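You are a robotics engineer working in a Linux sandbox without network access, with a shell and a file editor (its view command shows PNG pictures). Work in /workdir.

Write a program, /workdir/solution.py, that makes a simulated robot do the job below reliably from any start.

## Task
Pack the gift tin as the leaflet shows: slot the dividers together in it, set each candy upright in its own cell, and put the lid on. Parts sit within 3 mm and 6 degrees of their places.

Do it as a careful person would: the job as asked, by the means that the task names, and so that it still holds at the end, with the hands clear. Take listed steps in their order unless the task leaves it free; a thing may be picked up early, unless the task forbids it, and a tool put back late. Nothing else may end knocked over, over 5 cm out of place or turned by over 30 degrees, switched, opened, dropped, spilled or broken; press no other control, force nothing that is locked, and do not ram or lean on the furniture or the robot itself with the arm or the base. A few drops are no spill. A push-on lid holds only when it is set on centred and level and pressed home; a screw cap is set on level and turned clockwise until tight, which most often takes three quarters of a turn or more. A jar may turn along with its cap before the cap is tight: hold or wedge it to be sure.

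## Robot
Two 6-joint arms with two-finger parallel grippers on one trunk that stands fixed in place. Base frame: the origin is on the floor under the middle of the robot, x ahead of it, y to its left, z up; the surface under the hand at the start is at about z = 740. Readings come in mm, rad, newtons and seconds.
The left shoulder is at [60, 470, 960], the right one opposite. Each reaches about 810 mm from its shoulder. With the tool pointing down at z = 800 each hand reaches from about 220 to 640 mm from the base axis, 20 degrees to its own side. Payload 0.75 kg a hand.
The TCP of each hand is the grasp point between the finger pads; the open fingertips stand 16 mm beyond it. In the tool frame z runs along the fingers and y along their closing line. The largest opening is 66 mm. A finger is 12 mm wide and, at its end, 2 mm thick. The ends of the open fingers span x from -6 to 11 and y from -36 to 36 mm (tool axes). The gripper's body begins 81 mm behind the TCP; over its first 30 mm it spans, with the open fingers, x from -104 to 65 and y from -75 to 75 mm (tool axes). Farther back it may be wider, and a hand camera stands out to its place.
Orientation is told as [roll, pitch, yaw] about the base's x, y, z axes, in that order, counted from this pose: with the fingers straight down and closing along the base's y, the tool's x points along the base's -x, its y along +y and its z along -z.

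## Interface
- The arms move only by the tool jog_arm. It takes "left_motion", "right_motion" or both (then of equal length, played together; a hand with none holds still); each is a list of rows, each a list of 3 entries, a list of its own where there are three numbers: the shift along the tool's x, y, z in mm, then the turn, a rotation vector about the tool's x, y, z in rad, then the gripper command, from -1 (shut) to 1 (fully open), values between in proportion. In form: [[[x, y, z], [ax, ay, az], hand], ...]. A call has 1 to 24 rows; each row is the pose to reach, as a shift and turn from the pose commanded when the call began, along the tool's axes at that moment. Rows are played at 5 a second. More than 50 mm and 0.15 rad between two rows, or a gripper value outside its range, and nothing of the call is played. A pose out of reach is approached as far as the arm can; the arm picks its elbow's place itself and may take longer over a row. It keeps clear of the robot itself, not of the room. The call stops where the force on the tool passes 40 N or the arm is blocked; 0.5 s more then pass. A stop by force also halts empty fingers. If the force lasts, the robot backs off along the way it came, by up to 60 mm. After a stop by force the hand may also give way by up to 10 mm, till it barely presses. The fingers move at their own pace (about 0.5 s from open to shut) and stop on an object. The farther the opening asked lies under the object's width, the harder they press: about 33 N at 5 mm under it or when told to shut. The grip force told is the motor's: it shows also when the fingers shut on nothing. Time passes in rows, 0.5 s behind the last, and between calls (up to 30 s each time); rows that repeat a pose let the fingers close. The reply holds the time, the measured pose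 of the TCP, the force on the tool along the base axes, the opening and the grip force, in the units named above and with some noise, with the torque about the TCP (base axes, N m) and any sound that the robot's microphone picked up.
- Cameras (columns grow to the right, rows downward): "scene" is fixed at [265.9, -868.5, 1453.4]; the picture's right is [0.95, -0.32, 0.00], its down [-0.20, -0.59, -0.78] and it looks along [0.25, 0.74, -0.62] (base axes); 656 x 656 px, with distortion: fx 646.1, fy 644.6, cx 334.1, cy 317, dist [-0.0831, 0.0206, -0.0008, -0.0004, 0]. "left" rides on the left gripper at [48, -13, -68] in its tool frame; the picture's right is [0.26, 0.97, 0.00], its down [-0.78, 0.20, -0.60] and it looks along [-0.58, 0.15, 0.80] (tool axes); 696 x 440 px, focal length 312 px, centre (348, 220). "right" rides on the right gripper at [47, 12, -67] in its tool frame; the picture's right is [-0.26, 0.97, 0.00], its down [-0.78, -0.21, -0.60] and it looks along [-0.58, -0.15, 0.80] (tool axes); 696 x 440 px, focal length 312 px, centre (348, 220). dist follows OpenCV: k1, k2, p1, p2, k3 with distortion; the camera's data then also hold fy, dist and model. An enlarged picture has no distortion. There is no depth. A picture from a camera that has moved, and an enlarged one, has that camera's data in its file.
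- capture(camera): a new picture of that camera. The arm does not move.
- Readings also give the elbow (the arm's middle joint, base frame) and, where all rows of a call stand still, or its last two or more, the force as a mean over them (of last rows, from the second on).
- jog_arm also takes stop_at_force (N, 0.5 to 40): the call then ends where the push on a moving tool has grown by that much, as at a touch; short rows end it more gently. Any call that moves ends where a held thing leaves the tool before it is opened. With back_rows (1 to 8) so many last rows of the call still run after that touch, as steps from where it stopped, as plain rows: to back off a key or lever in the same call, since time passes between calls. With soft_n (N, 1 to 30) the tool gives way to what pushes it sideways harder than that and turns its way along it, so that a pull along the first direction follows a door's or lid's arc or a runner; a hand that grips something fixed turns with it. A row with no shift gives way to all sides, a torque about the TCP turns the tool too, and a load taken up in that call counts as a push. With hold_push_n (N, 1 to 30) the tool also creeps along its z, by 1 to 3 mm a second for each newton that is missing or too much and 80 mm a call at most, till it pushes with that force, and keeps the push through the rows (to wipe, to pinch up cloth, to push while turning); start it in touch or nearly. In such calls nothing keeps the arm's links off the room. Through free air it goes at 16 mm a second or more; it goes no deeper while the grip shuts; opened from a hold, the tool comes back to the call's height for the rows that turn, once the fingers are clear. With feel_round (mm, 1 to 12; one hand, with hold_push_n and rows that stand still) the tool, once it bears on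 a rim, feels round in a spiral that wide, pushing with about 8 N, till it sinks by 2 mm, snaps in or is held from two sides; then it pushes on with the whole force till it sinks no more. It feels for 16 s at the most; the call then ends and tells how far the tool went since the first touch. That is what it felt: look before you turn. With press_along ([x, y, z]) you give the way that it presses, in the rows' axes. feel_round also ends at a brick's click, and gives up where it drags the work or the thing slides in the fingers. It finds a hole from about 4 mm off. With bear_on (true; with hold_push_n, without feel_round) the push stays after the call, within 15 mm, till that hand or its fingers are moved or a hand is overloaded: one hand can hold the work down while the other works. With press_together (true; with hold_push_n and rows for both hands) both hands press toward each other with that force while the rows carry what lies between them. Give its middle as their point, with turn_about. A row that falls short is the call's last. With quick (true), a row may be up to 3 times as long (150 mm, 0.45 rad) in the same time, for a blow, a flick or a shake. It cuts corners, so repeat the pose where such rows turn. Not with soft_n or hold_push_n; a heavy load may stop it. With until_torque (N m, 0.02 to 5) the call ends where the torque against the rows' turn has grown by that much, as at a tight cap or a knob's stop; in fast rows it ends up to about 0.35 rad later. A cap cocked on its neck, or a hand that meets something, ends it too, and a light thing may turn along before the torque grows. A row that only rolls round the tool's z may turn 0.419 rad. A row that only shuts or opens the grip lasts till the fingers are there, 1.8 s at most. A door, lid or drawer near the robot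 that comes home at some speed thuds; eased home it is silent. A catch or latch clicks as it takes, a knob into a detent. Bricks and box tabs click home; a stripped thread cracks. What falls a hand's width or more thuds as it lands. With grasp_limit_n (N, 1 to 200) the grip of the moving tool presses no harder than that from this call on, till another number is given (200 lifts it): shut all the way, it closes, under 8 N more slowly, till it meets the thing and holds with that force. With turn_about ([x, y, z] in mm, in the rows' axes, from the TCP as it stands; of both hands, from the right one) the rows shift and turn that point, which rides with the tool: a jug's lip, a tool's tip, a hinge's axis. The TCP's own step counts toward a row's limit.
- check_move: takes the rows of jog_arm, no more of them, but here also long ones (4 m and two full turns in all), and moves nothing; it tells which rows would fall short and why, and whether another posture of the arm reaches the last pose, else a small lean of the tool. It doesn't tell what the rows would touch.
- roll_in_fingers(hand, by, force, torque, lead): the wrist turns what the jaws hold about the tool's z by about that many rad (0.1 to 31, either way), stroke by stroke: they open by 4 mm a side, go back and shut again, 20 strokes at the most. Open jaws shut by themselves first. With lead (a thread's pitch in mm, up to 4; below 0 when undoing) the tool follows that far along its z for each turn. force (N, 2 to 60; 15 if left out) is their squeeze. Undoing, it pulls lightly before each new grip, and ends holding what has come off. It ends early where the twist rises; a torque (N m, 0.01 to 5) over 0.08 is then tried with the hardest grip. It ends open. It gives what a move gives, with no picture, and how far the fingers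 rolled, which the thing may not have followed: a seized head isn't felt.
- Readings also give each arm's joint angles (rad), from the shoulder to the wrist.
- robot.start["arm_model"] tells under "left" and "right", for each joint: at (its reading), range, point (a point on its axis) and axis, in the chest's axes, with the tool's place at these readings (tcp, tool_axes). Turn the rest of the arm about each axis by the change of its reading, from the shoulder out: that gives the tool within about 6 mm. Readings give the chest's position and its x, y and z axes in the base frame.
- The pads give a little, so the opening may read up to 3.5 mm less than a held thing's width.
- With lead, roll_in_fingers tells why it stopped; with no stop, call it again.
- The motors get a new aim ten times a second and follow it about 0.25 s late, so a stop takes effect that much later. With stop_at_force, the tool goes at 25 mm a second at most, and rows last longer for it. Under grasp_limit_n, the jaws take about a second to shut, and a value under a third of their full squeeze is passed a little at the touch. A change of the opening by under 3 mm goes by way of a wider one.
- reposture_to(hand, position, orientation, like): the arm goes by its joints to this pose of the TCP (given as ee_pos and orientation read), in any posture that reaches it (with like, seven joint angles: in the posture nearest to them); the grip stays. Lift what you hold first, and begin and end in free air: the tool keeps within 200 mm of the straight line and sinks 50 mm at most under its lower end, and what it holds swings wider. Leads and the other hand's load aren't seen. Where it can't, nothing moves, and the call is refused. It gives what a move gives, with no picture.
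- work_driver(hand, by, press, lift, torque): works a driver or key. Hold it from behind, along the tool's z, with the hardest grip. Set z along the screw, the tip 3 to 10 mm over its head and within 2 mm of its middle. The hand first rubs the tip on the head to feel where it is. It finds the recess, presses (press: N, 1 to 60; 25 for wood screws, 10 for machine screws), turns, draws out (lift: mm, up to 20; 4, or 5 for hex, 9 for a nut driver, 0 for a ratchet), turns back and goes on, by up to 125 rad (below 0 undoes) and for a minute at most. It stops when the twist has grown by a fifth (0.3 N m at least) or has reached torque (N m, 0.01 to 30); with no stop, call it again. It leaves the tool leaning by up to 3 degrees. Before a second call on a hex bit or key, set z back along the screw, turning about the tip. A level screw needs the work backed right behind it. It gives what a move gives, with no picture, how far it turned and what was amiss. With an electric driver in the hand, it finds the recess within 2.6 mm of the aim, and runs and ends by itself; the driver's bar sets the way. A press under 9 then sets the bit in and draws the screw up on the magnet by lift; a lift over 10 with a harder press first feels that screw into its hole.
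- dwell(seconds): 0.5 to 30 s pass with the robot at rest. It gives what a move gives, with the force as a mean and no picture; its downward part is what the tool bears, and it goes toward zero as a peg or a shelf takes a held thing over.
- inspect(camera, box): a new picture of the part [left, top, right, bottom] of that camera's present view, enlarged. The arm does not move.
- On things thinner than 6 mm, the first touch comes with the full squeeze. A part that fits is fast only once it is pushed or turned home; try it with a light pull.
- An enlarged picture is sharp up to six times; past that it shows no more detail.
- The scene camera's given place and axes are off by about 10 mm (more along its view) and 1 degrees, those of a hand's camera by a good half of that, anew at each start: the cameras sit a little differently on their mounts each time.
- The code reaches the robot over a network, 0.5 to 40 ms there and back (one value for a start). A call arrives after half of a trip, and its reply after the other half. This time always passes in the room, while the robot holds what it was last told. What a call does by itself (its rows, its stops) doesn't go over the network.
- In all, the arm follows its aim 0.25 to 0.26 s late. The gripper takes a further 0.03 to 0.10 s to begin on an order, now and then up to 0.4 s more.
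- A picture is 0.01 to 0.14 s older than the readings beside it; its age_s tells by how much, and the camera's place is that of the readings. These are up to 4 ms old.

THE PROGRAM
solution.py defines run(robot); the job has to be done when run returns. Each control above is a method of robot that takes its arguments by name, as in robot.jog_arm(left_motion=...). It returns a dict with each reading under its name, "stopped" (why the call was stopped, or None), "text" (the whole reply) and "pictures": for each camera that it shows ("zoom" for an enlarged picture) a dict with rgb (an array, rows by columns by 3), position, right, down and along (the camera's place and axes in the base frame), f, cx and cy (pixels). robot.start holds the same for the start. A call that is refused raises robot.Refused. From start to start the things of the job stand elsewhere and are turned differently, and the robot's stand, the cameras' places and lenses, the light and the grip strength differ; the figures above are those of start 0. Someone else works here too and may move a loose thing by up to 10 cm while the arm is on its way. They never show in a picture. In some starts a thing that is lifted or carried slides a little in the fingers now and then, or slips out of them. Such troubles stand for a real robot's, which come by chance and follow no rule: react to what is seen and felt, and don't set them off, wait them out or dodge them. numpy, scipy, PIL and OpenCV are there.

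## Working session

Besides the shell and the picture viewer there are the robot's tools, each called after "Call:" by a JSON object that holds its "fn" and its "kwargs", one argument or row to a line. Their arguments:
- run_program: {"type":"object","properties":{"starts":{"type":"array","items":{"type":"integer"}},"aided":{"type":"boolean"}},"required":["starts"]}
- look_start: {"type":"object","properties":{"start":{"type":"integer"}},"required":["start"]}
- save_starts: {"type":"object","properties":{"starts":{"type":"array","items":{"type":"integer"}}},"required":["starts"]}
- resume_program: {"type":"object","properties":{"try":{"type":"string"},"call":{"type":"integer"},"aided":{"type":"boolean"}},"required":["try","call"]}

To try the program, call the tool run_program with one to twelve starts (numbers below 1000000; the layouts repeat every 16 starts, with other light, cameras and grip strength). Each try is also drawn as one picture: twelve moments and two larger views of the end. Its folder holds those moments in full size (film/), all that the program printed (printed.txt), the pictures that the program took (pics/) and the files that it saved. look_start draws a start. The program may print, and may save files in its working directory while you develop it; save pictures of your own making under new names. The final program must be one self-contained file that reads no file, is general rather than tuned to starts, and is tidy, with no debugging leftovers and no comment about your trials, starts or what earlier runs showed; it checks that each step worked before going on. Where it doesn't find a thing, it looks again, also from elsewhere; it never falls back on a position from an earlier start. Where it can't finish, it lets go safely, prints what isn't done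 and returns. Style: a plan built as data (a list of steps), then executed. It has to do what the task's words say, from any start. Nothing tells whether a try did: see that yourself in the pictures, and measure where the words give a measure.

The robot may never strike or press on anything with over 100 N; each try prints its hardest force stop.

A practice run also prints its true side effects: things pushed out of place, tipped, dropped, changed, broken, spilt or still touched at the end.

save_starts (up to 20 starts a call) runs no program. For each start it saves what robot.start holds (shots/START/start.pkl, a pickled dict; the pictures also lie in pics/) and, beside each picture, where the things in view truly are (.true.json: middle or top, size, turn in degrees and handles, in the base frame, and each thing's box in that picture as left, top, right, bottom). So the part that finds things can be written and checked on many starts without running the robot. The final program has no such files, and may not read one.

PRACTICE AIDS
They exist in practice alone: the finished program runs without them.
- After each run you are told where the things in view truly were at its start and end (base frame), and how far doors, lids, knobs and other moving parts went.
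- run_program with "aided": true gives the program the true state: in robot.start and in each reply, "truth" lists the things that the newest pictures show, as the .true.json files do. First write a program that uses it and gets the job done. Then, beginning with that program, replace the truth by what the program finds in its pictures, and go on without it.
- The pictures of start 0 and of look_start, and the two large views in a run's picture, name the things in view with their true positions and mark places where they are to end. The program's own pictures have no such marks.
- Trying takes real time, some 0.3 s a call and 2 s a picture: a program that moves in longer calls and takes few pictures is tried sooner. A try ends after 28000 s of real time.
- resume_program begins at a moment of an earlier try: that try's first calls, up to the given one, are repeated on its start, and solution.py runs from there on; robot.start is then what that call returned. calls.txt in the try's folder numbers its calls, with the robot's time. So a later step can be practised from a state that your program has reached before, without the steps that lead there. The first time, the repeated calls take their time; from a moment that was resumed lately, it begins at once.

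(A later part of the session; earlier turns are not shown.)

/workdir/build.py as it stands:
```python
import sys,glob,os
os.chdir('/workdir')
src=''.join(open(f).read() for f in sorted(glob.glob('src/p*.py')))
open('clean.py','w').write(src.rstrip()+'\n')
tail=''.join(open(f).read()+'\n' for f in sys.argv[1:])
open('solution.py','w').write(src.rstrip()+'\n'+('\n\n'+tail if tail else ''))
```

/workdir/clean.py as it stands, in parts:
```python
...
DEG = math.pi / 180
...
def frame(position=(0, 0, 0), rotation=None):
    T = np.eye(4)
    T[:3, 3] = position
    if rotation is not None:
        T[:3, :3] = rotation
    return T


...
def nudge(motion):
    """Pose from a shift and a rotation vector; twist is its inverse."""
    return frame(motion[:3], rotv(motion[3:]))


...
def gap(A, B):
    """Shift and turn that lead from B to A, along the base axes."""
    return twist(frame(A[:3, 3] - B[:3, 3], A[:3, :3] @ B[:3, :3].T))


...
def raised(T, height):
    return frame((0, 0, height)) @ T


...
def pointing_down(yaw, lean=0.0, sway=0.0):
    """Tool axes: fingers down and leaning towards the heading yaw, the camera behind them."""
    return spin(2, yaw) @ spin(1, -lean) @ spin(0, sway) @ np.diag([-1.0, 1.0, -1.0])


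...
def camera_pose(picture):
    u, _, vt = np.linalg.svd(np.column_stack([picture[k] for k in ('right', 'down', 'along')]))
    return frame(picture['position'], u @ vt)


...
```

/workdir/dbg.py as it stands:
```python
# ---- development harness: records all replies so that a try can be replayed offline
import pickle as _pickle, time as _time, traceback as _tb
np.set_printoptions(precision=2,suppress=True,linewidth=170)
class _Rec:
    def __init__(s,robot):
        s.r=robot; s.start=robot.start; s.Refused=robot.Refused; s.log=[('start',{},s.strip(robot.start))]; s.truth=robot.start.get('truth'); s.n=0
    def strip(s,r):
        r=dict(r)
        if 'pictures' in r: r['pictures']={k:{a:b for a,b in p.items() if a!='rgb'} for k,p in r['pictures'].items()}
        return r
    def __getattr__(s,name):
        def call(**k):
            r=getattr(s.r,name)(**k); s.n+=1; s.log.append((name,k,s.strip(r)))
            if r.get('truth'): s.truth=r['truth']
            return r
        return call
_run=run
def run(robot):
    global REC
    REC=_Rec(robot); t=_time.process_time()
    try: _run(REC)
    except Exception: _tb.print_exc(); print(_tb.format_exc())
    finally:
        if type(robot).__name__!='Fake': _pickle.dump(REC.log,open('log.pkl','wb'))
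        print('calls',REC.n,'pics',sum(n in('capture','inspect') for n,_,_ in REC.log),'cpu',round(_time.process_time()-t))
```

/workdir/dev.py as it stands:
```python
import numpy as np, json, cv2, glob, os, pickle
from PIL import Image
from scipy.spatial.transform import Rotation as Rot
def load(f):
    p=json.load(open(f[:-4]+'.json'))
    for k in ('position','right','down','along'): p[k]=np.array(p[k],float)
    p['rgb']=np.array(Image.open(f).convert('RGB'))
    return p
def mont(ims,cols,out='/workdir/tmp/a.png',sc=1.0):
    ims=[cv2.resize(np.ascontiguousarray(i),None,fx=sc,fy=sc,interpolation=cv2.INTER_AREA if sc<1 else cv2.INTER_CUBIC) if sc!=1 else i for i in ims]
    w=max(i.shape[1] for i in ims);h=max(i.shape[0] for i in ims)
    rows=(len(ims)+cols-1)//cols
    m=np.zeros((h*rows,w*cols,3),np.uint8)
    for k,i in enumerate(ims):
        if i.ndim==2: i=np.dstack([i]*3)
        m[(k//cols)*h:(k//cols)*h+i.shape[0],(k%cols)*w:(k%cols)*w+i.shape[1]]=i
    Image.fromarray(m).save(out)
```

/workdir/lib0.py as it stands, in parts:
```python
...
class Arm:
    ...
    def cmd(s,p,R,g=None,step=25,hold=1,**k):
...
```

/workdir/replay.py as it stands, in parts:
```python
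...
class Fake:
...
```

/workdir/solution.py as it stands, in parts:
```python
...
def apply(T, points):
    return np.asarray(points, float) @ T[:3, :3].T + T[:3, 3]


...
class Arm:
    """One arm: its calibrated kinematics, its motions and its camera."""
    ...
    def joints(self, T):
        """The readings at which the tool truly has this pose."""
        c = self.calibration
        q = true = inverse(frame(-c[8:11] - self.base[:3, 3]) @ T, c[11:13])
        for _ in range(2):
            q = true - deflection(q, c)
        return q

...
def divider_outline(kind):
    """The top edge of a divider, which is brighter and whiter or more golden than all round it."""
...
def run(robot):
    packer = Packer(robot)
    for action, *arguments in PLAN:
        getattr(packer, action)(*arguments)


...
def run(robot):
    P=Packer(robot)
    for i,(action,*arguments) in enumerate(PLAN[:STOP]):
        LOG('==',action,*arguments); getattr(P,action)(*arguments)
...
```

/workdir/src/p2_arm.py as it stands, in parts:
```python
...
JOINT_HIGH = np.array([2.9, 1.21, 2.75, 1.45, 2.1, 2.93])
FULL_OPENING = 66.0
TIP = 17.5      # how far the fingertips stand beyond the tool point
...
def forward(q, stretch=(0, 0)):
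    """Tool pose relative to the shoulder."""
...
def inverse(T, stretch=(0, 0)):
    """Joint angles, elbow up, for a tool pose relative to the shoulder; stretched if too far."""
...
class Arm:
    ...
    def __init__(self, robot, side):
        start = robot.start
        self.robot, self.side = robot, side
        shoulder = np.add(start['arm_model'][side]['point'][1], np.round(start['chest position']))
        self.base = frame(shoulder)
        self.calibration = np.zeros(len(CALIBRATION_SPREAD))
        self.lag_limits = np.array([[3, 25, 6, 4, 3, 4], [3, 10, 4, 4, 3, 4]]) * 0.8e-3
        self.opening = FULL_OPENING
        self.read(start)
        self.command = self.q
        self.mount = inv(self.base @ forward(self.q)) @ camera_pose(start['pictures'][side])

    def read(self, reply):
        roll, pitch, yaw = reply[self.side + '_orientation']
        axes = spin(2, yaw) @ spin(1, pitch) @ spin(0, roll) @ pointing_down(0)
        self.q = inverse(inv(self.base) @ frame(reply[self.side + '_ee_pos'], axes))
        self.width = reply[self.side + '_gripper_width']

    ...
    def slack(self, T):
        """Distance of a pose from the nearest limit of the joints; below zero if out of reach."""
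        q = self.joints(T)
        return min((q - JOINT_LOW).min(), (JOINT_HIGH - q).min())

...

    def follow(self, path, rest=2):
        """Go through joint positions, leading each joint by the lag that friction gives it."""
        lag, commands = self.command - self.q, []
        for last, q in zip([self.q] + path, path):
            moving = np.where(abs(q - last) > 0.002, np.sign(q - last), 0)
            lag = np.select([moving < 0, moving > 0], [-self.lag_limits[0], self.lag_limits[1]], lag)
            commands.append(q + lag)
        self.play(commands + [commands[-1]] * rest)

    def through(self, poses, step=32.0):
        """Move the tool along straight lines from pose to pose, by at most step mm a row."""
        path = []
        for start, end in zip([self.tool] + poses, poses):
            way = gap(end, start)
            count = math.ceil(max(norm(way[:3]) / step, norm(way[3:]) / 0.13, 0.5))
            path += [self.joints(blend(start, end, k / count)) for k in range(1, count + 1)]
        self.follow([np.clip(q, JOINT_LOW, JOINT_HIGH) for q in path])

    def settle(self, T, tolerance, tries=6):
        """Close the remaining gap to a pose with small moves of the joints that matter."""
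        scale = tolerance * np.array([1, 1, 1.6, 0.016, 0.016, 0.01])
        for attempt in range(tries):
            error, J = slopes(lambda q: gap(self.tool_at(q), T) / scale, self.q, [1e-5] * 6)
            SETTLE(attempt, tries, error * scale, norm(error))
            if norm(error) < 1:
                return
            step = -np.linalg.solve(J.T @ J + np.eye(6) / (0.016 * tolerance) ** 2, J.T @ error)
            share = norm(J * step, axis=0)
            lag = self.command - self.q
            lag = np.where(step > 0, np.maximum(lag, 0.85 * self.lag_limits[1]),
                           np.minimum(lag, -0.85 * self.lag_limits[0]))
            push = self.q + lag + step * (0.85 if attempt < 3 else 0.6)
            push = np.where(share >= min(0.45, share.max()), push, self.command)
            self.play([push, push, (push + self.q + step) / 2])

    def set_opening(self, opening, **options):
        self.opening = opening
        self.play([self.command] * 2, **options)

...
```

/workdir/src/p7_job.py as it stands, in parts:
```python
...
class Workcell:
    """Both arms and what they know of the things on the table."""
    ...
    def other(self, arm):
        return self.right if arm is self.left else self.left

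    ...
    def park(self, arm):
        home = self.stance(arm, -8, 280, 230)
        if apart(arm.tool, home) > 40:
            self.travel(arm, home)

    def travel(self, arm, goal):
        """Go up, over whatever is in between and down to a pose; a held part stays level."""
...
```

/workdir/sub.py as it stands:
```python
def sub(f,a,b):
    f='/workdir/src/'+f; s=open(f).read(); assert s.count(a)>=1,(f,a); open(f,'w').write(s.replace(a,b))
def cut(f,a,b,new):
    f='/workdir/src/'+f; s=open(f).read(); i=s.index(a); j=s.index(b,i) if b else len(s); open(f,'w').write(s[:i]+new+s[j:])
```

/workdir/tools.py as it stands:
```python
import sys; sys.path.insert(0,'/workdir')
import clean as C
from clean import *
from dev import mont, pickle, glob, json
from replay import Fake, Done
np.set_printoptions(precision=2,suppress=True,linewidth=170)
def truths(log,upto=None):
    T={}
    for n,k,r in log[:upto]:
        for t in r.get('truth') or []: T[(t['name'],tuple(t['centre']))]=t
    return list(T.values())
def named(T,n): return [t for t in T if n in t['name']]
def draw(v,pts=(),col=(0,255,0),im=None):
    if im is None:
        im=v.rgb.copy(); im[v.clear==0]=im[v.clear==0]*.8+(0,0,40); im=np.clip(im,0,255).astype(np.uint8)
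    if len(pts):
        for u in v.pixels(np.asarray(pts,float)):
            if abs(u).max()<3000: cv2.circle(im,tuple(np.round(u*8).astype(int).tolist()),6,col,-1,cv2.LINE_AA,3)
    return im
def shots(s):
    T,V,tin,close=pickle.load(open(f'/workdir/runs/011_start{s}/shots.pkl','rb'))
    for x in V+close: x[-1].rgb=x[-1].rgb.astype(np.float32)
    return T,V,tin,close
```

```bash
cd /workdir && cat > tmp/r1.py <<'E'
import sys; sys.path.insert(0,'/workdir')
import solution as S, numpy as np
from replay import *
from tools import draw,mont
op=S.Arm.play
def play(s,c,**k):
    q0=s.q.copy(); op(s,c,**k)
    if getattr(s,'goal',None) is not None and 76<S.REC.n<108: print(S.REC.n,len(c),'push',(c[0]-s.goal)*1e3,'end',(c[-1]-s.goal)*1e3,'q',(s.q-s.goal)*1e3)
S.Arm.play=play
os_=S.Arm.settle
def settle(s,T,*a):
    s.goal=s.joints(T); print('SETTLE q',(s.q-s.goal)*1e3,'cmd',(s.command-s.goal)*1e3,s.goal); os_(s,T,*a); s.goal=None
S.Arm.settle=settle
ims=[]; of=S.fit_divider
def fd(views,g,k,*a):
    r=of(views,g,k,*a)
    for v in views: ims.append(draw(v,S.apply(r.pose,S.divider_outline(k)()[0][0][::3])))
    return r
S.fit_divider=fd
np.set_printoptions(precision=1)
try: S.run(Fake(sys.argv[1]))
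except Done: pass
mont(ims,2)
E
python tmp/r1.py runs/012_start2 2>&1 | grep -v -E "^ +(File|~|try|LOG|self|raise)" | head -50
```

```text
Traceback (most recent call last):
solution.Trouble: the long divider is not where it was
[0] == survey
[73] == bring_tin
[73] transfer right tin [391.1 -87.3] -> [360. -30.] lean 0
[78] tin 70 0.86 [-1.3 -0.4  0.3  0.  -0.2 -0. ]
SETTLE q [ -0.8   8.6 -15.1 -19.4  16.4   6.7] cmd [  0.4  12.7 -12.9  -7.    3.2  -6.8] [ 0.9  0.5  1.7  0.1  0.9 -0.8]
79 3 push [  4.9 -11.1  -7.9   1.2   1.3  -6.8] end [ 4.2 -2.8 -8.9 -4.2  7.8  0.9] q [  3.    5.2 -10.4 -14.1   8.4   3.6]
80 3 push [  4.2 -13.5  -3.7   1.6   7.8   0.9] end [ 3.4 -5.1 -4.8 -2.8  8.   3.5] q [  2.9   4.3  -2.  -14.2   4.9  12.3]
81 3 push [  3.4 -15.1  -4.8   0.9   8.    3.5] end [ 3.5 -6.8 -3.6 -4.4  5.8  6.9] q [  3.5   4.5  -2.7 -15.2   6.1  15.6]
82 3 push [  3.5 -14.2  -3.6  -2.    5.8   6.9] end [ 3.8 -6.2 -3.4 -6.6  5.2  9.6] q [  3.5   4.3  -2.8 -15.2   6.3  15.7]
83 3 push [  3.8 -14.2  -3.4  -4.2   5.2   9.6] end [ 4.  -6.2 -3.3 -7.7  4.9 11. ] q [  3.5   4.4  -2.8 -20.6   6.1  18. ]
[83]   settle 5 [ 1.  -1.6 -1.2 -0.9 -0.5 -0.1]
84 3 push [  6.6 -14.2  -3.3  -3.8   4.9  11. ] end [ 5.9 -6.2 -3.2 -8.9  4.7 13. ] q [  2.8   3.9  -2.3 -17.8   5.4  15.6]
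SETTLE q [  4.6  -6.4  -2.2 -19.7  12.1  17.3] cmd [ 3.1  1.3  2.7  3.2  4.8 -3.2] [ 0.9  0.6  1.8  0.1  0.8 -0.8]
86 3 push [ 3.1  7.7 -7.2  8.  -0.2 -3.2] end [ 4.   4.3 -5.3 -3.   2.9  6. ] q [  4.1  -0.6  -5.4 -16.6   7.4  14.6]
87 3 push [ 4.   8.  -1.   0.9  1.3  6. ] end [ 4.   4.8 -2.2 -5.5  3.4  9.4] q [  4.2  -0.6  -2.7 -21.3   2.5  17.8]
88 3 push [ 7.   7.2  1.3 -0.   3.4  9.4] end [ 6.   3.9  0.  -7.5  2.7 12.7] q [  4.3  -0.2  -2.9 -19.4   3.8  16.6]
89 3 push [ 6.   7.2  0.7 -4.1  2.7 12.7] end [ 5.4  4.  -0.5 -8.9  2.7 13.7] q [  4.2   0.4  -1.8 -19.4   2.1  16.4]
90 3 push [ 5.4  4.   1.4 -5.5  2.7 13.7] end [ 5.   2.3  0.2 -9.6  2.2 14.2] q [  3.9   1.2  -3.1 -19.4   5.4  14.2]
[90]   settle 5 [ 0.9 -0.7  0.2 -0.6 -0.6  0.2]
91 3 push [ 5.   2.3  0.2 -5.7  2.2 14.2] end [ 4.7  1.8 -1.2 -9.3  3.  13.9] q [  3.7   1.4  -2.9 -21.5   3.4  22.4]
[92] gripped tin 2.4 [ 1.3 -1.2 -0.   0.6  0.9  0.1]
SETTLE q [  0.4  10.3  -0.6 -12.7  -1.7  13.5] cmd [ 2.4  8.  -4.8  3.2  2.4  3.2] [ 1.1  0.7  1.5  0.   1.  -0.5]
95 3 push [  4.8 -14.6  -4.8   6.4   4.5  -0. ] end [ 4.  -6.8 -2.9 -1.3  2.7  4.8] q [  0.9   6.6  -0.7 -16.2   7.1  13.7]
96 3 push [  6.4 -14.4  -7.    3.5   0.6   4.8] end [ 5.  -6.2 -5.2 -3.5  2.7  7.8] q [ 1.   6.5 -6.4 -9.1  5.9  8.7]
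97 3 push [  6.1 -13.8  -2.1  -1.1   2.7   7.8] end [ 4.1 -5.6 -3.4 -3.7  4.3  7.1] q [  1.3   6.8  -6.7 -12.3   6.7   9.9]
98 3 push [  5.  -12.6  -2.3  -1.1   4.3   7.1] end [ 3.9 -4.9 -3.6 -4.5  5.4  7.5] q [  0.7   5.9  -5.  -11.8   7.2  11. ]
99 3 push [  5.2 -13.1  -3.6  -2.2   5.4   7.5] end [ 4.  -5.3 -4.1 -5.1  5.7  7.9] q [  0.9   6.6  -4.7 -15.1   7.1  10.1]
[99]   settle 5 [ 1.5 -1.6 -1.9 -0.8 -0.4 -0. ]
100 3 push [  5.4 -12.9  -4.1  -1.5   5.7   7.9] end [ 4.3 -5.2 -4.3 -5.3  5.9  8.3] q [  2.6   6.2  -2.3 -19.5   7.7  17.3]
SETTLE q [ -1.7  -4.9   2.  -15.3   9.3   7.5] cmd [-2.4  2.   2.6  3.3  4.1 -3.4] [ 1.1  0.7  1.5  0.   0.9 -0.5]
102 3 push [ 4.1  6.6 -5.2  9.3 -0.9 -3.4] end [ 3.4  3.5 -3.5  0.5  1.2  2.1] q [ -0.4   0.8  -1.9 -14.7   8.7  12.5]
103 3 push [ 6.5  8.3 -7.2  5.  -1.9  2.1] end [ 4.9  4.9 -5.3 -2.3  1.6  6. ] q [ -0.3   3.1  -5.9 -14.7   8.3  12.6]
104 3 push [ 7.9  4.9 -2.1  2.1  0.1  3.6] end [ 5.6  3.7 -3.4 -3.7  3.3  6.7] q [  0.8   3.9  -7.7 -18.1  10.   13.7]
105 3 push [  7.5 -13.6  -2.3   0.3   2.2   6.7] end [ 5.7 -5.3 -4.  -5.6  5.1  9.1] q [  2.6   3.2  -6.4 -21.4   8.   20.5]
106 3 push [  7.2 -14.2  -2.6  -1.7   4.2   6.2] end [ 6.2 -5.9 -3.6 -8.3  5.4 10.9] q [  3.4   2.8  -5.4 -23.6   6.6  21.6]
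[106]   settle 5 [ 2.2 -0.7  0.1 -0.7 -0.9 -0.3]
107 3 push [ 7.6 -5.9 -1.7 -3.9  5.4  8.1] end [  6.6  -1.9  -2.8 -10.1   5.4  12.5] q [  3.8   3.   -5.4 -21.9   8.2  21. ]
[107] put tin [ 1.9 -1.9  1.1 -0.8 -0.7 -0.3]
[140] == pack long divider 0 0.5
[140] transfer left long divider [383.3  90.3] -> [360.2  -4.3] lean -5
[148] sight long divider 53 0.36 [ 2.1  0.9 -0.1  0.   0.   0.9]
Traceback (most recent call last):
solution.Trouble: the long divider is not where it was

calls 148 pics 46 cpu 14
```

View /workdir/tmp/a.png

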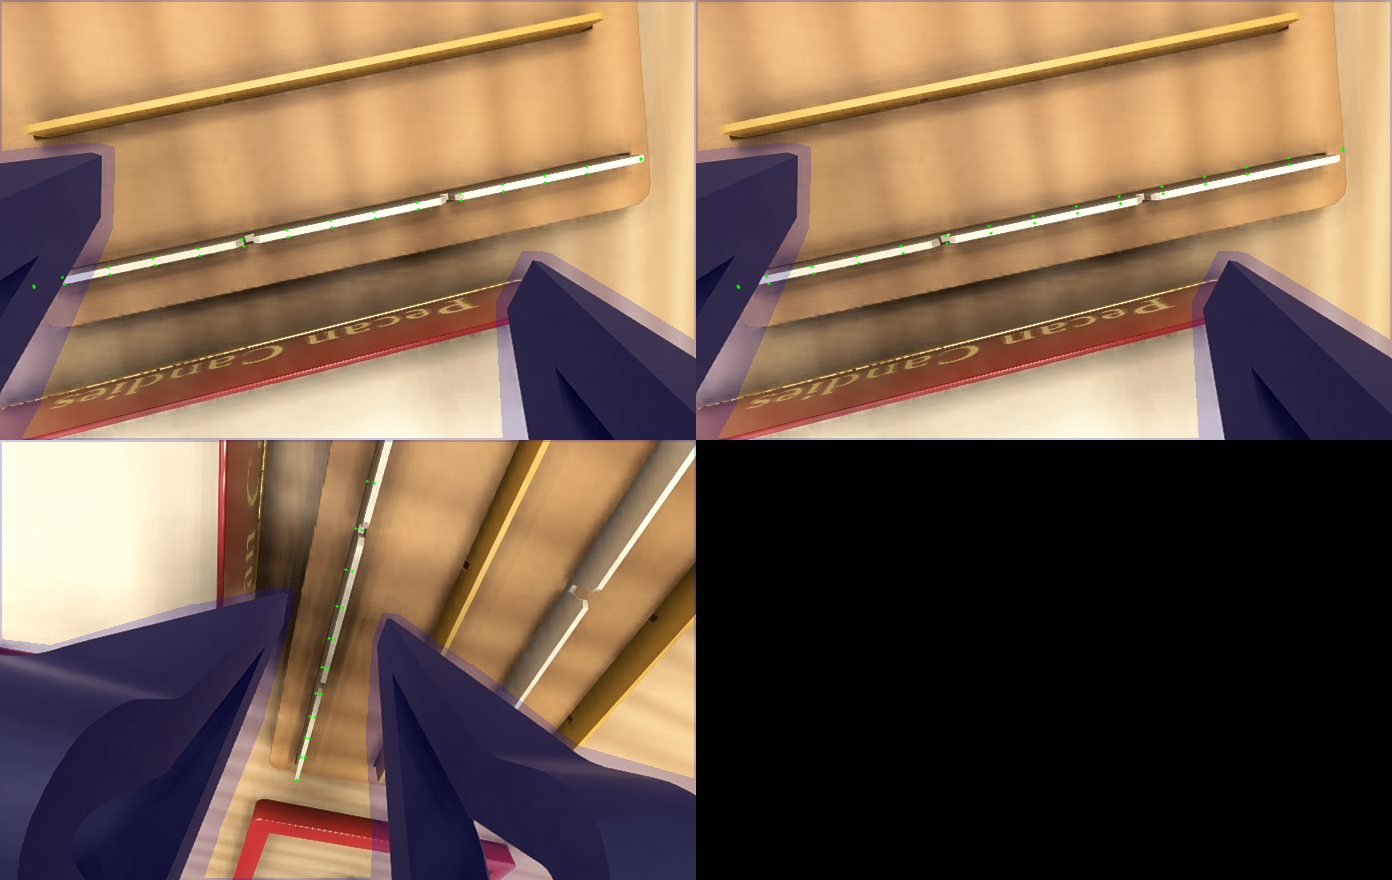

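```bash
cd /workdir && cat > tmp/r2.py <<'E'
import sys; sys.path.insert(0,'/workdir')
from tools import *
log=pickle.load(open(sys.argv[1]+'/log.pkl','rb')); np.set_printoptions(precision=1)
class R: start=log[0][2]
print(R.start['left_orientation'],R.start['right_orientation'],R.start['left_ee_pos'],R.start['right_ee_pos'])
side=sys.argv[2]; a=Arm(R,side); cmd=forward(a.q); prev=a.q
for i,(n,k,r) in enumerate(log):
    if n=='jog_arm' and side+'_motion' in k:
        row=k[side+'_motion'][-1]; cmd=cmd@nudge(np.r_[row[0],row[1]]); a.read(r); j=np.delete(r[side+'_joint angles'],2)
        if int(sys.argv[3])<=i<=int(sys.argv[4]): print(i,len(k[side+'_motion']),'q-cmd',(a.q-inverse(cmd))*1e3,'q-joints',(a.q-j)*1e3,'dq',(a.q-prev)*1e3, r[side+'_orientation'])
        prev=a.q
E
python tmp/r2.py runs/012_start2 right 50 100; sed -n 1,60p lib0.py | grep -n -i -E "cmd|command" | head
```

```text
[0.014, 0.007, 0.0] [-0.002, 0.01, 0.0] [284.6, 57.2, 1080.2] [435.0, -307.2, 991.9]
50 20 q-cmd [  9.    6.2  -2.1 -33.7   0.   25.9] q-joints [ 0.1 -3.7  2.2 -0.6  1.6  0.3] dq [ -518.7 -1063.9  1158.4   553.7  -704.9 -1583.5] [0.433, -0.412, 0.201]
52 19 q-cmd [  3.4 -14.8   6.2 -22.6  12.8  21. ] q-joints [ 1.1 -4.   3.  -5.1  0.3  6.3] dq [-137.   659.8 -165.3 -576.4 -410.3 -481. ] [-0.281, -0.482, 1.234]
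54 24 q-cmd [  5.  -12.2  14.7 -18.2 -10.3  -3.4] q-joints [-1.3 -2.6  1.  -1.3  1.6  1.7] dq [ -220.4   834.4 -1651.    961.8  1565.4   746.4] [0.009, 0.459, -0.283]
55 5 q-cmd [  2.9  -5.3   3.5 -10.4  -1.   -3.6] q-joints [-1.4 -0.6 -3.3 -0.5  4.   1.5] dq [ -2.1   7.  -11.2   7.8   9.4  -0.2] [0.01, 0.468, -0.281]
57 20 q-cmd [  6.1  13.9   3.9 -14.5  10.5  16.3] q-joints [ 2.3 -3.6  1.9  0.2  2.4  2.1] dq [  931.7 -1038.   1527.2  -982.3  -708.6   226.6] [-0.274, -0.44, 0.719]
59 22 q-cmd [-1.5 14.3  1.1  9.1  4.5 -5.4] q-joints [-0.5 -1.7 -0.3  0.4  2.   1.2] dq [-1766.8   -77.1  -107.2   653.2   134.6 -1174.9] [0.068, -0.014, -0.238]
76 24 q-cmd [ -6.  -12.9  11.1  -5.3  -0.8   4.7] q-joints [ 0.3 -2.   1.1  1.6  2.9  1.1] dq [ 822.9  535.7 -277.6  -23.8 -258.1 -683.1] [0.021, -0.038, 1.265]
77 11 q-cmd [ -2.6  -7.2   2.7 -11.   11.8   9.7] q-joints [-0.3 -2.2  0.3  1.   2.4 -0.8] dq [ 266.4  177.8  -98.8   -8.6  -68.5 -212.9] [0.014, -0.028, 1.747]
79 3 q-cmd [-1.1  8.  -1.5 -9.8  0.6  2.7] q-joints [-0.1 -2.5  0.2  1.9  2.8 -0.1] dq [ 5.2 -0.3 -0.1  3.9 -6.6  0.7] [0.011, -0.035, 1.749]
80 3 q-cmd [ -0.5   9.4   2.8 -11.3  -3.1   8.8] q-joints [-0.2 -3.4  2.6  1.8  0.3 -0.4] dq [-0.2 -0.9  8.4 -0.1 -3.5  8.7] [0.014, -0.032, 1.74]
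81 3 q-cmd [  0.   11.3   0.9 -10.8   0.3   8.7] q-joints [ 0.4 -3.3  0.8 -1.2  1.5  2.9] dq [ 0.7  0.2 -0.8 -1.   1.2  3.3] [0.014, -0.031, 1.738]
82 3 q-cmd [-0.3 10.4  0.6 -8.6  1.2  6. ] q-joints [ 0.4 -3.5  0.7 -1.2  1.7  2.9] dq [ 0.  -0.2 -0.1 -0.   0.3  0. ] [0.014, -0.031, 1.738]
83 3 q-cmd [ -0.5  10.6   0.5 -12.9   1.2   7.1] q-joints [ 0.4 -1.3  0.8  0.4  1.5  0.3] dq [-0.   0.2  0.  -5.4 -0.3  2.4] [0.011, -0.028, 1.739]
84 3 q-cmd [-3.1 10.1  0.9 -8.9  0.7  2.7] q-joints [-0.3 -1.8  1.3  1.1 -0.2 -2.1] dq [-0.7 -0.5  0.5  2.8 -0.7 -2.4] [0.012, -0.03, 1.739]
85 6 q-cmd [  1.5  -7.7  -4.9 -22.9   7.2  20.5] q-joints [-0.5 -4.5  3.3 -0.9 -0.2  1.8] dq [  1.8  66.3  13.1  -2.1 -83.    1.9] [0.007, -0.03, 1.738]
86 3 q-cmd [  0.2  -4.9  -0.1 -13.6   4.4   8.6] q-joints [-1.  -3.7  2.2  1.2  1.1  0.1] dq [-0.5  5.9 -3.2  3.1 -4.7 -2.7] [0.007, -0.033, 1.738]
87 3 q-cmd [  0.1  -5.4  -0.5 -15.9  -0.9   8.4] q-joints [-0.9 -3.6  2.8  1.4 -0.8  0.3] dq [ 0.   0.   2.7 -4.7 -4.9  3.2] [0.003, -0.032, 1.738]
88 3 q-cmd [ -1.8  -4.1  -2.9 -12.    1.1   3.9] q-joints [-0.8 -3.3  2.6  1.4  0.5  1.1] dq [ 0.1  0.3 -0.2  1.9  1.3 -1.2] [0.005, -0.032, 1.738]
89 3 q-cmd [ -1.2  -3.7  -1.3 -10.5  -0.7   2.7] q-joints [-0.9 -3.7  3.7  1.4 -1.2  0.9] dq [-0.1  0.6  1.1  0.1 -1.7 -0.2] [0.005, -0.032, 1.738]
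90 3 q-cmd [-1.1 -1.1 -3.2 -9.9  3.2  0. ] q-joints [-1.1 -2.9  2.5  1.4 -0.9 -0.2] dq [-0.2  0.9 -1.3 -0.1  3.3 -2.2] [0.007, -0.03, 1.74]
91 3 q-cmd [ -1.   -0.4  -1.8 -12.1   0.4   8.6] q-joints [ 0.6 -2.7  0.6  1.3  0.2 -0. ] dq [-0.2  0.1  0.2 -2.1 -1.9  8.2] [0.005, -0.03, 1.733]
92 2 q-cmd [ -0.2  -0.4  -1.3 -16.   -0.   10.1] q-joints [-0.5 -2.7  1.1 -0.6 -0.2  1.5] dq [ 0.8 -0.   0.5 -3.9 -0.5  1.5] [0.003, -0.028, 1.735]
93 10 q-cmd [ -2.3  -1.5  10.9 -16.5  -6.4   9.8] q-joints [-0.  -4.1  1.7 -1.9  0.9  2.9] dq [ 143.5  100.6 -235.4   -6.3  151.1  323.4] [0.017, -0.01, 1.562]
95 3 q-cmd [ -3.1  13.4   2.2 -14.9   4.4   8.8] q-joints [ 0.7 -4.   1.9  0.2 -0.   0.6] dq [ 0.8  0.1 -6.8 -2.9 11.1  0.7] [0.017, -0.005, 1.564]
96 3 q-cmd [-4.  12.7 -1.3 -5.5  3.2  0.9] q-joints [-1.1 -2.1  1.1  0.3  0.8  0.6] dq [ 0.1 -0.1 -5.7  7.1 -1.2 -5. ] [0.019, -0.014, 1.565]
97 3 q-cmd [-2.8 12.4 -3.3 -8.7  2.4  2.7] q-joints [-0.9 -1.8  0.9  1.1  1.6 -0.2] dq [ 0.3  0.3 -0.2 -3.3  0.8  1.2] [0.017, -0.012, 1.566]
98 3 q-cmd [-3.2 10.8 -1.3 -7.3  1.8  3.5] q-joints [-1.4 -2.7  2.6  1.6  0.1 -0.1] dq [-0.6 -0.9  1.7  0.5  0.5  1.1] [0.018, -0.011, 1.564]
99 3 q-cmd [ -3.1  11.9  -0.6 -10.    1.4   2.2] q-joints [-1.2 -2.   1.9  1.3  2.  -0. ] dq [ 0.2  0.7  0.3 -3.3 -0.1 -0.9] [0.016, -0.009, 1.567]
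100 3 q-cmd [ -1.7  11.3   2.  -14.1   1.8   8.9] q-joints [ 0.4 -2.4  2.3  0.9  2.6  0.2] dq [ 1.7 -0.4  2.4 -4.4  0.6  7.2] [0.014, -0.005, 1.564]
19:    def cmd(s,p,R,g=None,step=25,hold=1,**k):
24:            s.cmd(s.cp+s.cR@d/2,s.cR@Rot.from_rotvec(w/2).as_matrix(),g,step,0,**k)
25:            return s.cmd(p,R,g,step,hold,**k)
```

```bash
cd /workdir && cat > tmp/r3.py <<'E'
import sys; sys.path.insert(0,'/workdir')
from tools import *
log=pickle.load(open(sys.argv[1]+'/log.pkl','rb')); np.set_printoptions(precision=1)
class R: start=log[0][2]
A={s:Arm(R,s) for s in('left','right')}
for i in list(range(0,10))+list(range(77,93)):
    n,k,r=log[i]
    if n=='jog_arm' or i==0: print(i,r['left_ee_pos'],r['left_orientation'],r['left_joint angles'],'|',r['right_ee_pos'],r['right_orientation'],r['right_joint angles'])
D=[]
for i,(n,k,r) in enumerate(log):
    if n=='jog_arm':
        for a in A.values(): a.read(r); a.j=np.delete(r[a.side+'_joint angles'],2)
    if n=='capture':
        a=A[k['camera']]; T=camera_pose(r['pictures'][a.side])@inv(a.mount); D.append(np.r_[gap(T,a.base@forward(a.q))*(1,1,1,1e3,1e3,1e3),gap(T,a.base@forward(a.j))*(1,1,1,1e3,1e3,1e3)])
print(np.array(D)[::3]); print(np.std(D,0)); print(log[78][2]['pictures']['right'])
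E
python tmp/r3.py runs/012_start2
```

```text
0 [284.6, 57.2, 1080.2] [0.014, 0.007, 0.0] [1.073, 0.443, 0.0, 0.878, 0.0, 1.838, 1.072] | [435.0, -307.2, 991.9] [-0.002, 0.01, 0.0] [0.408, 0.19, 0.0, 1.552, 0.003, 1.41, 0.407]
1 [284.6, 57.2, 1080.2] [0.014, 0.007, 0.0] [1.073, 0.443, 0.0, 0.878, 0.0, 1.838, 1.072] | [435.0, -307.2, 991.9] [-0.002, 0.01, 0.0] [0.408, 0.19, 0.0, 1.553, 0.003, 1.408, 0.407]
3 [284.6, 57.2, 1080.1] [0.014, 0.007, 0.0] [1.073, 0.443, 0.0, 0.878, 0.0, 1.838, 1.072] | [435.0, -307.2, 991.8] [-0.002, 0.01, 0.0] [0.408, 0.19, 0.0, 1.553, 0.003, 1.408, 0.407]
5 [284.6, 57.3, 1080.0] [0.014, 0.007, 0.0] [1.073, 0.442, 0.0, 0.878, 0.0, 1.836, 1.072] | [435.1, -307.2, 991.8] [-0.002, 0.01, 0.0] [0.408, 0.19, 0.0, 1.553, 0.003, 1.408, 0.407]
7 [284.6, 57.3, 1079.9] [0.014, 0.007, 0.0] [1.073, 0.442, 0.0, 0.88, 0.0, 1.836, 1.072] | [435.4, -307.9, 992.1] [-0.006, 0.009, 0.0] [0.408, 0.19, 0.0, 1.553, 0.0, 1.408, 0.407]
9 [284.6, 57.3, 1079.8] [0.014, 0.007, 0.0] [1.072, 0.442, 0.0, 0.88, 0.0, 1.836, 1.072] | [337.6, -508.3, 971.6] [0.014, -0.009, -0.139] [-0.147, -0.216, 0.0, 2.108, 0.014, 1.243, -0.01]
77 [340.1, 506.1, 966.7] [-0.031, -0.021, 0.107] [-0.152, -0.209, 0.0, 2.119, 0.035, 1.215, -0.058] | [308.8, -115.0, 812.8] [0.014, -0.028, 1.747] [0.946, 0.492, 0.0, 1.738, 0.037, 0.902, -0.824]
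79 [340.0, 506.1, 966.8] [-0.031, -0.021, 0.107] [-0.152, -0.211, 0.0, 2.119, 0.035, 1.215, -0.058] | [307.3, -112.2, 813.0] [0.011, -0.035, 1.749] [0.951, 0.492, 0.0, 1.738, 0.04, 0.895, -0.824]
80 [339.9, 506.1, 966.8] [-0.031, -0.021, 0.107] [-0.152, -0.211, 0.0, 2.119, 0.035, 1.215, -0.058] | [306.0, -114.2, 811.4] [0.014, -0.032, 1.74] [0.951, 0.492, 0.0, 1.744, 0.04, 0.894, -0.815]
81 [339.9, 506.1, 966.8] [-0.031, -0.021, 0.107] [-0.152, -0.211, 0.0, 2.121, 0.035, 1.215, -0.058] | [305.9, -114.1, 811.5] [0.014, -0.031, 1.738] [0.951, 0.492, 0.0, 1.745, 0.042, 0.894, -0.815]
82 [339.9, 506.1, 966.9] [-0.031, -0.021, 0.107] [-0.152, -0.211, 0.0, 2.121, 0.035, 1.215, -0.058] | [305.9, -114.1, 811.6] [0.014, -0.031, 1.738] [0.951, 0.492, 0.0, 1.745, 0.042, 0.894, -0.815]
83 [339.8, 506.1, 966.9] [-0.031, -0.021, 0.107] [-0.152, -0.211, 0.0, 2.121, 0.035, 1.215, -0.058] | [306.6, -114.6, 811.5] [0.011, -0.028, 1.739] [0.951, 0.49, 0.0, 1.745, 0.035, 0.894, -0.81]
84 [339.8, 506.1, 967.0] [-0.031, -0.021, 0.107] [-0.152, -0.213, 0.0, 2.121, 0.035, 1.215, -0.058] | [306.5, -114.5, 811.6] [0.012, -0.03, 1.739] [0.951, 0.49, 0.0, 1.745, 0.037, 0.895, -0.81]
85 [339.7, 506.1, 967.0] [-0.031, -0.021, 0.107] [-0.152, -0.213, 0.0, 2.121, 0.035, 1.215, -0.058] | [306.8, -114.0, 780.1] [0.007, -0.03, 1.738] [0.953, 0.559, 0.0, 1.756, 0.037, 0.812, -0.812]
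86 [339.6, 506.1, 967.1] [-0.031, -0.021, 0.107] [-0.152, -0.213, 0.0, 2.121, 0.035, 1.215, -0.058] | [307.3, -112.9, 778.3] [0.007, -0.033, 1.738] [0.953, 0.564, 0.0, 1.754, 0.038, 0.806, -0.813]
87 [339.6, 506.1, 967.2] [-0.031, -0.021, 0.107] [-0.152, -0.213, 0.0, 2.121, 0.035, 1.215, -0.058] | [307.8, -113.4, 777.7] [0.003, -0.032, 1.738] [0.953, 0.564, 0.0, 1.756, 0.033, 0.803, -0.81]
88 [339.6, 506.1, 967.2] [-0.031, -0.021, 0.107] [-0.152, -0.213, 0.0, 2.121, 0.035, 1.215, -0.058] | [307.4, -113.4, 777.6] [0.005, -0.032, 1.738] [0.953, 0.564, 0.0, 1.756, 0.035, 0.803, -0.812]
89 [339.5, 506.1, 967.3] [-0.031, -0.023, 0.106] [-0.152, -0.213, 0.0, 2.121, 0.035, 1.215, -0.058] | [307.3, -113.6, 777.1] [0.005, -0.032, 1.738] [0.953, 0.565, 0.0, 1.756, 0.035, 0.803, -0.812]
90 [339.5, 506.1, 967.3] [-0.031, -0.023, 0.106] [-0.152, -0.215, 0.0, 2.121, 0.035, 1.215, -0.058] | [307.2, -113.9, 777.0] [0.007, -0.03, 1.74] [0.953, 0.565, 0.0, 1.756, 0.035, 0.806, -0.813]
91 [339.5, 506.1, 967.4] [-0.031, -0.023, 0.108] [-0.152, -0.215, 0.0, 2.121, 0.035, 1.215, -0.058] | [307.7, -113.9, 776.9] [0.005, -0.03, 1.733] [0.951, 0.565, 0.0, 1.758, 0.033, 0.803, -0.805]
92 [339.4, 506.1, 967.4] [-0.031, -0.023, 0.108] [-0.152, -0.215, 0.0, 2.121, 0.035, 1.215, -0.058] | [307.8, -114.1, 776.8] [0.003, -0.028, 1.735] [0.953, 0.565, 0.0, 1.758, 0.031, 0.803, -0.805]
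[[   -0.      0.     -0.      0.1     0.1    -0.      0.2  -825.8     1.2    29.4    -1.2    -1.2]
 [   -0.      0.3    -0.4     1.3    -1.4    -0.4    -0.3     0.      0.3    -1.     -1.     -1.4]
 [    1.1    -0.3    -0.4     0.9    -2.     -0.7     0.9  -689.2     0.1     9.7     1.6 -2077.3]
 [   -0.     -0.1    -0.1    -0.7    -0.2     0.5    -0.1    -0.2     0.7   -36.6    -1.5     0.5]
 [   -0.1    -0.     -0.4    -0.2    -1.1    -0.8    -0.3     0.      0.4    -0.1    -2.4    -1.8]
 [    0.6     0.5    -0.2     0.5    -1.5    -1.5     0.1     0.2     0.5     0.1    -1.     -1.9]
 [    0.5     0.3    -0.5     1.6    -0.3    -1.2     0.2    -0.      0.8     1.1    -2.     -1.6]
 [   -0.3     0.2    -0.5     0.9    -0.6    -1.1    -0.4    -0.1     0.9     1.3    -2.3    -2.5]
 [   -0.1     0.4    -0.7    -0.2    -1.9    -1.2     0.5    -0.3     0.6    -1.     -2.2    -2.5]
 [    1.     -0.4    -0.2     0.9    -0.3    -0.5     0.4  -870.6     0.8   739.1    -1.1 -1754.5]
 [    1.3    -1.1     0.2    -0.1    -1.9     0.7     1.  -1066.      1.5  -685.8    -1.1  1654.2]
 [    0.4     1.3    -0.2     0.7     0.2    -0.5     0.7     1.1     1.4     1.3    -1.8    -2.4]
 [   -0.1    -0.1    -0.4     0.2    -1.1    -1.8    -0.4  -881.      0.4  -726.8    -0.7   275.6]
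 [   -0.1     1.6    -0.2     0.7    -1.4    -0.6    -0.4     1.4     0.1    -0.4     0.8    -2.6]
 [   -0.3     1.7    -0.4     0.     -0.3    -1.6    -1.2     0.7    -0.      0.2     1.4    -2.3]]
[   0.5    0.7    0.2    0.7    0.7    0.8    0.5  392.8    0.4  395.     1.  1035.3]
{'position': array([ 305.6, -165. ,  879.6]), 'right': array([-1. ,  0.1,  0. ]), 'down': array([0.1, 0.8, 0.6]), 'along': array([ 0. ,  0.6, -0.8]), 'f': 311.8, 'cx': 348.0, 'cy': 220.0, 'age_s': 0.05}
```

```bash
cd /workdir && python - <<'E'
from sub import *
sub('p2_arm.py',"        self.lag_limits = np.array([[3, 25, 6, 4, 3, 4], [3, 10, 4, 4, 3, 4]]) * 0.8e-3\n","        self.bias = np.zeros(6)     # command less reading at which each joint is at ease\n")
sub('p2_arm.py',"FULL_OPENING = 66.0","FRICTION = np.array([3, 15, 5, 2.5, 2.5, 3]) * 1e-3    # how far a joint trails its command\nFULL_OPENING = 66.0")
cut('p2_arm.py','    def follow(','    def through','''    def anchor(self):
        """Replace the unknown command that holds the arm at the start by a known one."""
        position = (self.base @ forward(self.q))[:3, 3] + (0, 0, 15)
        self.read(self.robot.reposture_to(hand=self.side, position=position.tolist(), orientation=[0, 0, 0],
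                                          like=list(self.robot.start[self.side + '_joint angles'])))
        self.command = inverse(inv(self.base) @ frame(position, pointing_down(0)))

    def follow(self, path):
        """Go through joint positions, leading each joint by the lag that friction gives it."""
        sense, commands = np.zeros(6), []
        for last, q in zip([self.q] + path, path):
            sense = np.where(abs(q - last) > 0.0015, np.sign(q - last), sense)
            commands.append(q + self.bias + sense * FRICTION)
        before = self.q
        self.play(commands + [commands[-1]] * 2 + [path[-1] + self.bias])
        FOLLOW(self, before, path[-1], commands[-1], sense)
        self.bias += 0.6 * (path[-1] - self.q) * (sense != 0)

''')
cut('p2_arm.py','            share = norm(J * step','    def set_opening','''            share = norm(J * step, axis=0)
            self.follow([self.q + np.where(share >= min(0.4, share.max()), step, 0)], 0)

''')
sub('p2_arm.py',"def follow(self, path):","def follow(self, path, deadband=0.0015):")
sub('p2_arm.py',"abs(q - last) > 0.0015","abs(q - last) > deadband")
E
cat > tmp/st.py <<'E'
F=[];S=[]
def FOLLOW(a,before,goal,cmd,sense): F.append((a.side,before,goal,cmd,sense,a.q,a.bias.copy()))
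def SETTLE(i,n,e,s): S.append((i,e,s))
def run(robot):
    P=Workcell(robot); rng=np.random.default_rng(0)
    for a in P.arms: a.anchor(); print(robot.log[-1][2]['text'][:300],(a.command-a.q)*1e3)
    for a in P.arms:
        P.park(P.other(a))
        for k in range(7):
            while True:
                T=frame((rng.uniform(300,420),rng.uniform(-60,60),900),pointing_down(rng.uniform(-3,3),rng.choice([0,0,10,20])*DEG))
                if a.slack(T)>.1 and a.slack(raised(T,-50))>.1: break
            P.travel(a,T); a.settle(T,.5,8); a.through([raised(T,-27)],8); a.settle(raised(T,-29),.4,8); a.through([raised(T,-50)],4); S.append((-1,gap(a.tool,raised(T,-50)),0))
    _pickle.dump((F,S),open('st.pkl','wb'))
E
python build.py tmp/st.py dbg.py; cat > tmp/st2.py <<'E'
import pickle,sys,numpy as np
np.set_printoptions(precision=1,suppress=True,linewidth=200)
for d in sys.argv[1:]:
    F,S=pickle.load(open(d+'/st.pkl','rb')); line=''
    for i,e,s in S:
        if i==-1: print(line,'END',e*(1,1,1,57,57,57)); line=''
        else: line+=(' | ' if i==0 else ' ')+'%.1f'%s
    for j in range(6):
        o=[]
        for side in('left','right'):
          for sg in(1,-1):
            big=[(c[j]-q[j])*1e3 for s,b,g,c,se,q,bi in F if s==side and se[j]==sg and abs(q[j]-b[j])>.02]
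            sm=[(c[j]-q[j])*1e3 for s,b,g,c,se,q,bi in F if s==side and se[j]==sg and .02>(q[j]-b[j])*sg>.0015]
            o.append('%s%+d big %.1f~%.1f sm %.1f~%.1f'%(side[0],sg,np.mean(big or [0]),np.std(big or [0]),np.mean(sm or [0]),np.std(sm or [0])))
        print(j,' | '.join(o),'idle',round(np.std([(q[j]-b[j])*1e3 for s,b,g,c,se,q,bi in F if se[j]==0]),1))
E
```

```text
(no output)
```

Call:
{"fn": "run_program", "kwargs": {
  "starts": [2,7]
}}

```text
start 2: the program ran to its end; ended at 422 s after 252 calls; force stops 0; side effects: none; picture: runs/013_start2/film.png
truly, at the start (base frame, mm): gift tin middle [392.0, -86.0, 761.0], turned 18.0 degrees; short divider middle [373.0, 211.0, 756.0], turned 5.0 degrees; long divider middle [377.0, 171.0, 756.0], turned 5.0 degrees; short divider middle [381.0, 131.0, 756.0], turned 5.0 degrees; long divider middle [384.0, 91.0, 756.0], turned 5.0 degrees; pecan praline middle [454.0, -222.0, 755.0], turned 0.0 degrees; divinity candy middle [615.0, -273.0, 755.0], turned -50.0 degrees; pecan chocolate middle [608.0, -72.0, 755.0], turned 155.0 degrees; pecan praline middle [395.0, -377.0, 759.0], turned 92.0 degrees; foil truffle middle [681.0, -291.0, 755.0], turned 152.0 degrees; pecan praline middle [596.0, -434.0, 755.0], turned -165.0 degrees; pecan chocolate middle [602.0, -185.0, 755.0], turned 75.0 degrees; divinity candy middle [666.0, -153.0, 755.0], turned -120.0 degrees; pecan praline middle [420.0, -458.0, 759.0], turned 146.0 degrees; window lid middle [610.0, 182.0, 759.0], turned -89.0 degrees; candy tray middle [385.0, -367.0, 744.0], turned -85.0 degrees
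truly, at the end (base frame, mm): gift tin middle [392.0, -86.0, 761.0], turned 18.0 degrees; short divider middle [373.0, 211.0, 756.0], turned 5.0 degrees; long divider middle [377.0, 171.0, 756.0], turned 5.0 degrees; short divider middle [381.0, 131.0, 756.0], turned 5.0 degrees; long divider middle [384.0, 91.0, 756.0], turned 5.0 degrees; pecan praline middle [454.0, -222.0, 755.0], turned 0.0 degrees; divinity candy middle [615.0, -273.0, 755.0], turned -50.0 degrees; pecan chocolate middle [608.0, -72.0, 755.0], turned 155.0 degrees; pecan praline middle [395.0, -377.0, 759.0], turned 92.0 degrees; foil truffle middle [681.0, -291.0, 755.0], turned 152.0 degrees; pecan praline middle [596.0, -434.0, 755.0], turned -165.0 degrees; pecan chocolate middle [602.0, -185.0, 755.0], turned 75.0 degrees; divinity candy middle [666.0, -153.0, 755.0], turned -120.0 degrees; pecan praline middle [420.0, -458.0, 759.0], turned 146.0 degrees; window lid middle [610.0, 182.0, 759.0], turned -89.0 degrees; divider block middle [379.0, 151.0, 747.0], turned -85.0 degrees
clock: 0.8
left_ee_pos: [284.2, 57.8, 1088.7]
left_orientation: [0.017, 0.009, 0.0]
left_wrist_force: [-3.2, 8.4, -6.0]
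left_wrist_torque: [-0.08, -0.04, -0.01]
left_gripper_width: 66.1
left_grasp_force: 0.0
left_joint angles: [1.073, 0.456, 0.0, 0.827, 0.0, 1.878, 1.072]
left_elbow: [150.9, 305.3,  [  0.23  -5.97 -12.98  -0.23  -0.28   0.09]
clock: 1.6
left_ee_pos: [284.3, 57.7, 1088.8]
left_orientation: [0.017, 0.009, 0.0]
left_wrist_force: [-4.2, 7.2, -5.1]
left_wrist_torque: [-0.1, -0.08, -0.02]
left_gripper_width: 66.1
left_grasp_force: 0.1
left_joint angles: [1.073, 0.456, 0.0, 0.826, 0.0, 1.88, 1.072]
left_elbow: [150.9, 305.3, 12 [  0.96 -13.63 -15.01  -1.94   6.59   1.31]
calls 252 pics 0 cpu 1

start 7: the program ran to its end; ended at 438 s after 260 calls; force stops 0; side effects: none; picture: runs/013_start7/film.png
truly, at the start (base frame, mm): gift tin middle [561.0, 142.0, 761.0], turned -180.0 degrees; short divider middle [424.0, 405.0, 756.0], turned -20.0 degrees; long divider middle [410.0, 367.0, 756.0], turned -20.0 degrees; short divider middle [397.0, 329.0, 756.0], turned -20.0 degrees; long divider middle [383.0, 292.0, 756.0], turned -20.0 degrees; pecan praline middle [434.0, -324.0, 755.0], turned -172.0 degrees; divinity candy middle [654.0, -320.0, 755.0], turned 134.0 degrees; pecan chocolate middle [386.0, 111.0, 755.0], turned -65.0 degrees; pecan praline middle [535.0, -158.0, 759.0], turned -110.0 degrees; foil truffle middle [316.0, 69.0, 755.0], turned -164.0 degrees; pecan praline middle [314.0, -74.0, 755.0], turned 98.0 degrees; pecan chocolate middle [598.0, 1.0, 755.0], turned 25.0 degrees; divinity candy middle [572.0, -89.0, 759.0], turned 3.0 degrees; pecan praline middle [685.0, -229.0, 755.0], turned -56.0 degrees; window lid middle [734.0, 407.0, 759.0], turned -4.0 degrees; candy tray middle [473.0, -169.0, 744.0], turned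 -90.0 degrees
truly, at the end (base frame, mm): gift tin middle [561.0, 142.0, 761.0], turned -180.0 degrees; short divider middle [424.0, 405.0, 756.0], turned -20.0 degrees; long divider middle [410.0, 367.0, 756.0], turned -20.0 degrees; short divider middle [397.0, 329.0, 756.0], turned -20.0 degrees; long divider middle [383.0, 292.0, 756.0], turned -20.0 degrees; pecan praline middle [434.0, -324.0, 755.0], turned -172.0 degrees; divinity candy middle [654.0, -320.0, 755.0], turned 134.0 degrees; pecan chocolate middle [386.0, 111.0, 755.0], turned -65.0 degrees; pecan praline middle [535.0, -158.0, 759.0], turned -110.0 degrees; foil truffle middle [316.0, 69.0, 755.0], turned -164.0 degrees; pecan chocolate middle [598.0, 1.0, 755.0], turned 25.0 degrees; divinity candy middle [572.0, -89.0, 759.0], turned 3.0 degrees; pecan praline middle [685.0, -229.0, 755.0], turned -56.0 degrees; window lid middle [734.0, 407.0, 759.0], turned -4.0 degrees; candy tray middle [473.0, -169.0, 744.0], turned -90.0 degrees; divider block middle [404.0, 348.0, 747.0], turned -110.0 degrees
clock: 0.8
left_ee_pos: [349.9, 228.0, 1035.9]
left_orientation: [0.014, 0.017, -0.002]
left_wrist_force: [-3.1, 2.7, -2.6]
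left_wrist_torque: [-0.11, -0.11, -0.03]
left_gripper_width: 66.4
left_grasp_force: 0.0
left_joint angles: [0.695, 0.079, 0.0, 1.557, 0.002, 1.531, 0.693]
left_elbow: [125.6, 4 [ -0.22 -11.13 -13.06   0.1    2.17  -2.34]
clock: 1.6
left_ee_pos: [350.0, 227.9, 1036.4]
left_orientation: [0.014, 0.017, -0.002]
left_wrist_force: [-3.3, 2.8, -3.1]
left_wrist_torque: [-0.09, -0.12, 0.01]
left_gripper_width: 66.4
left_grasp_force: 0.1
left_joint angles: [0.695, 0.079, 0.0, 1.555, 0.002, 1.532, 0.693]
left_elbow: [125.6, 41 [ -0.04 -12.15 -17.66   0.42   9.01   2.05]
calls 260 pics 0 cpu 1
```

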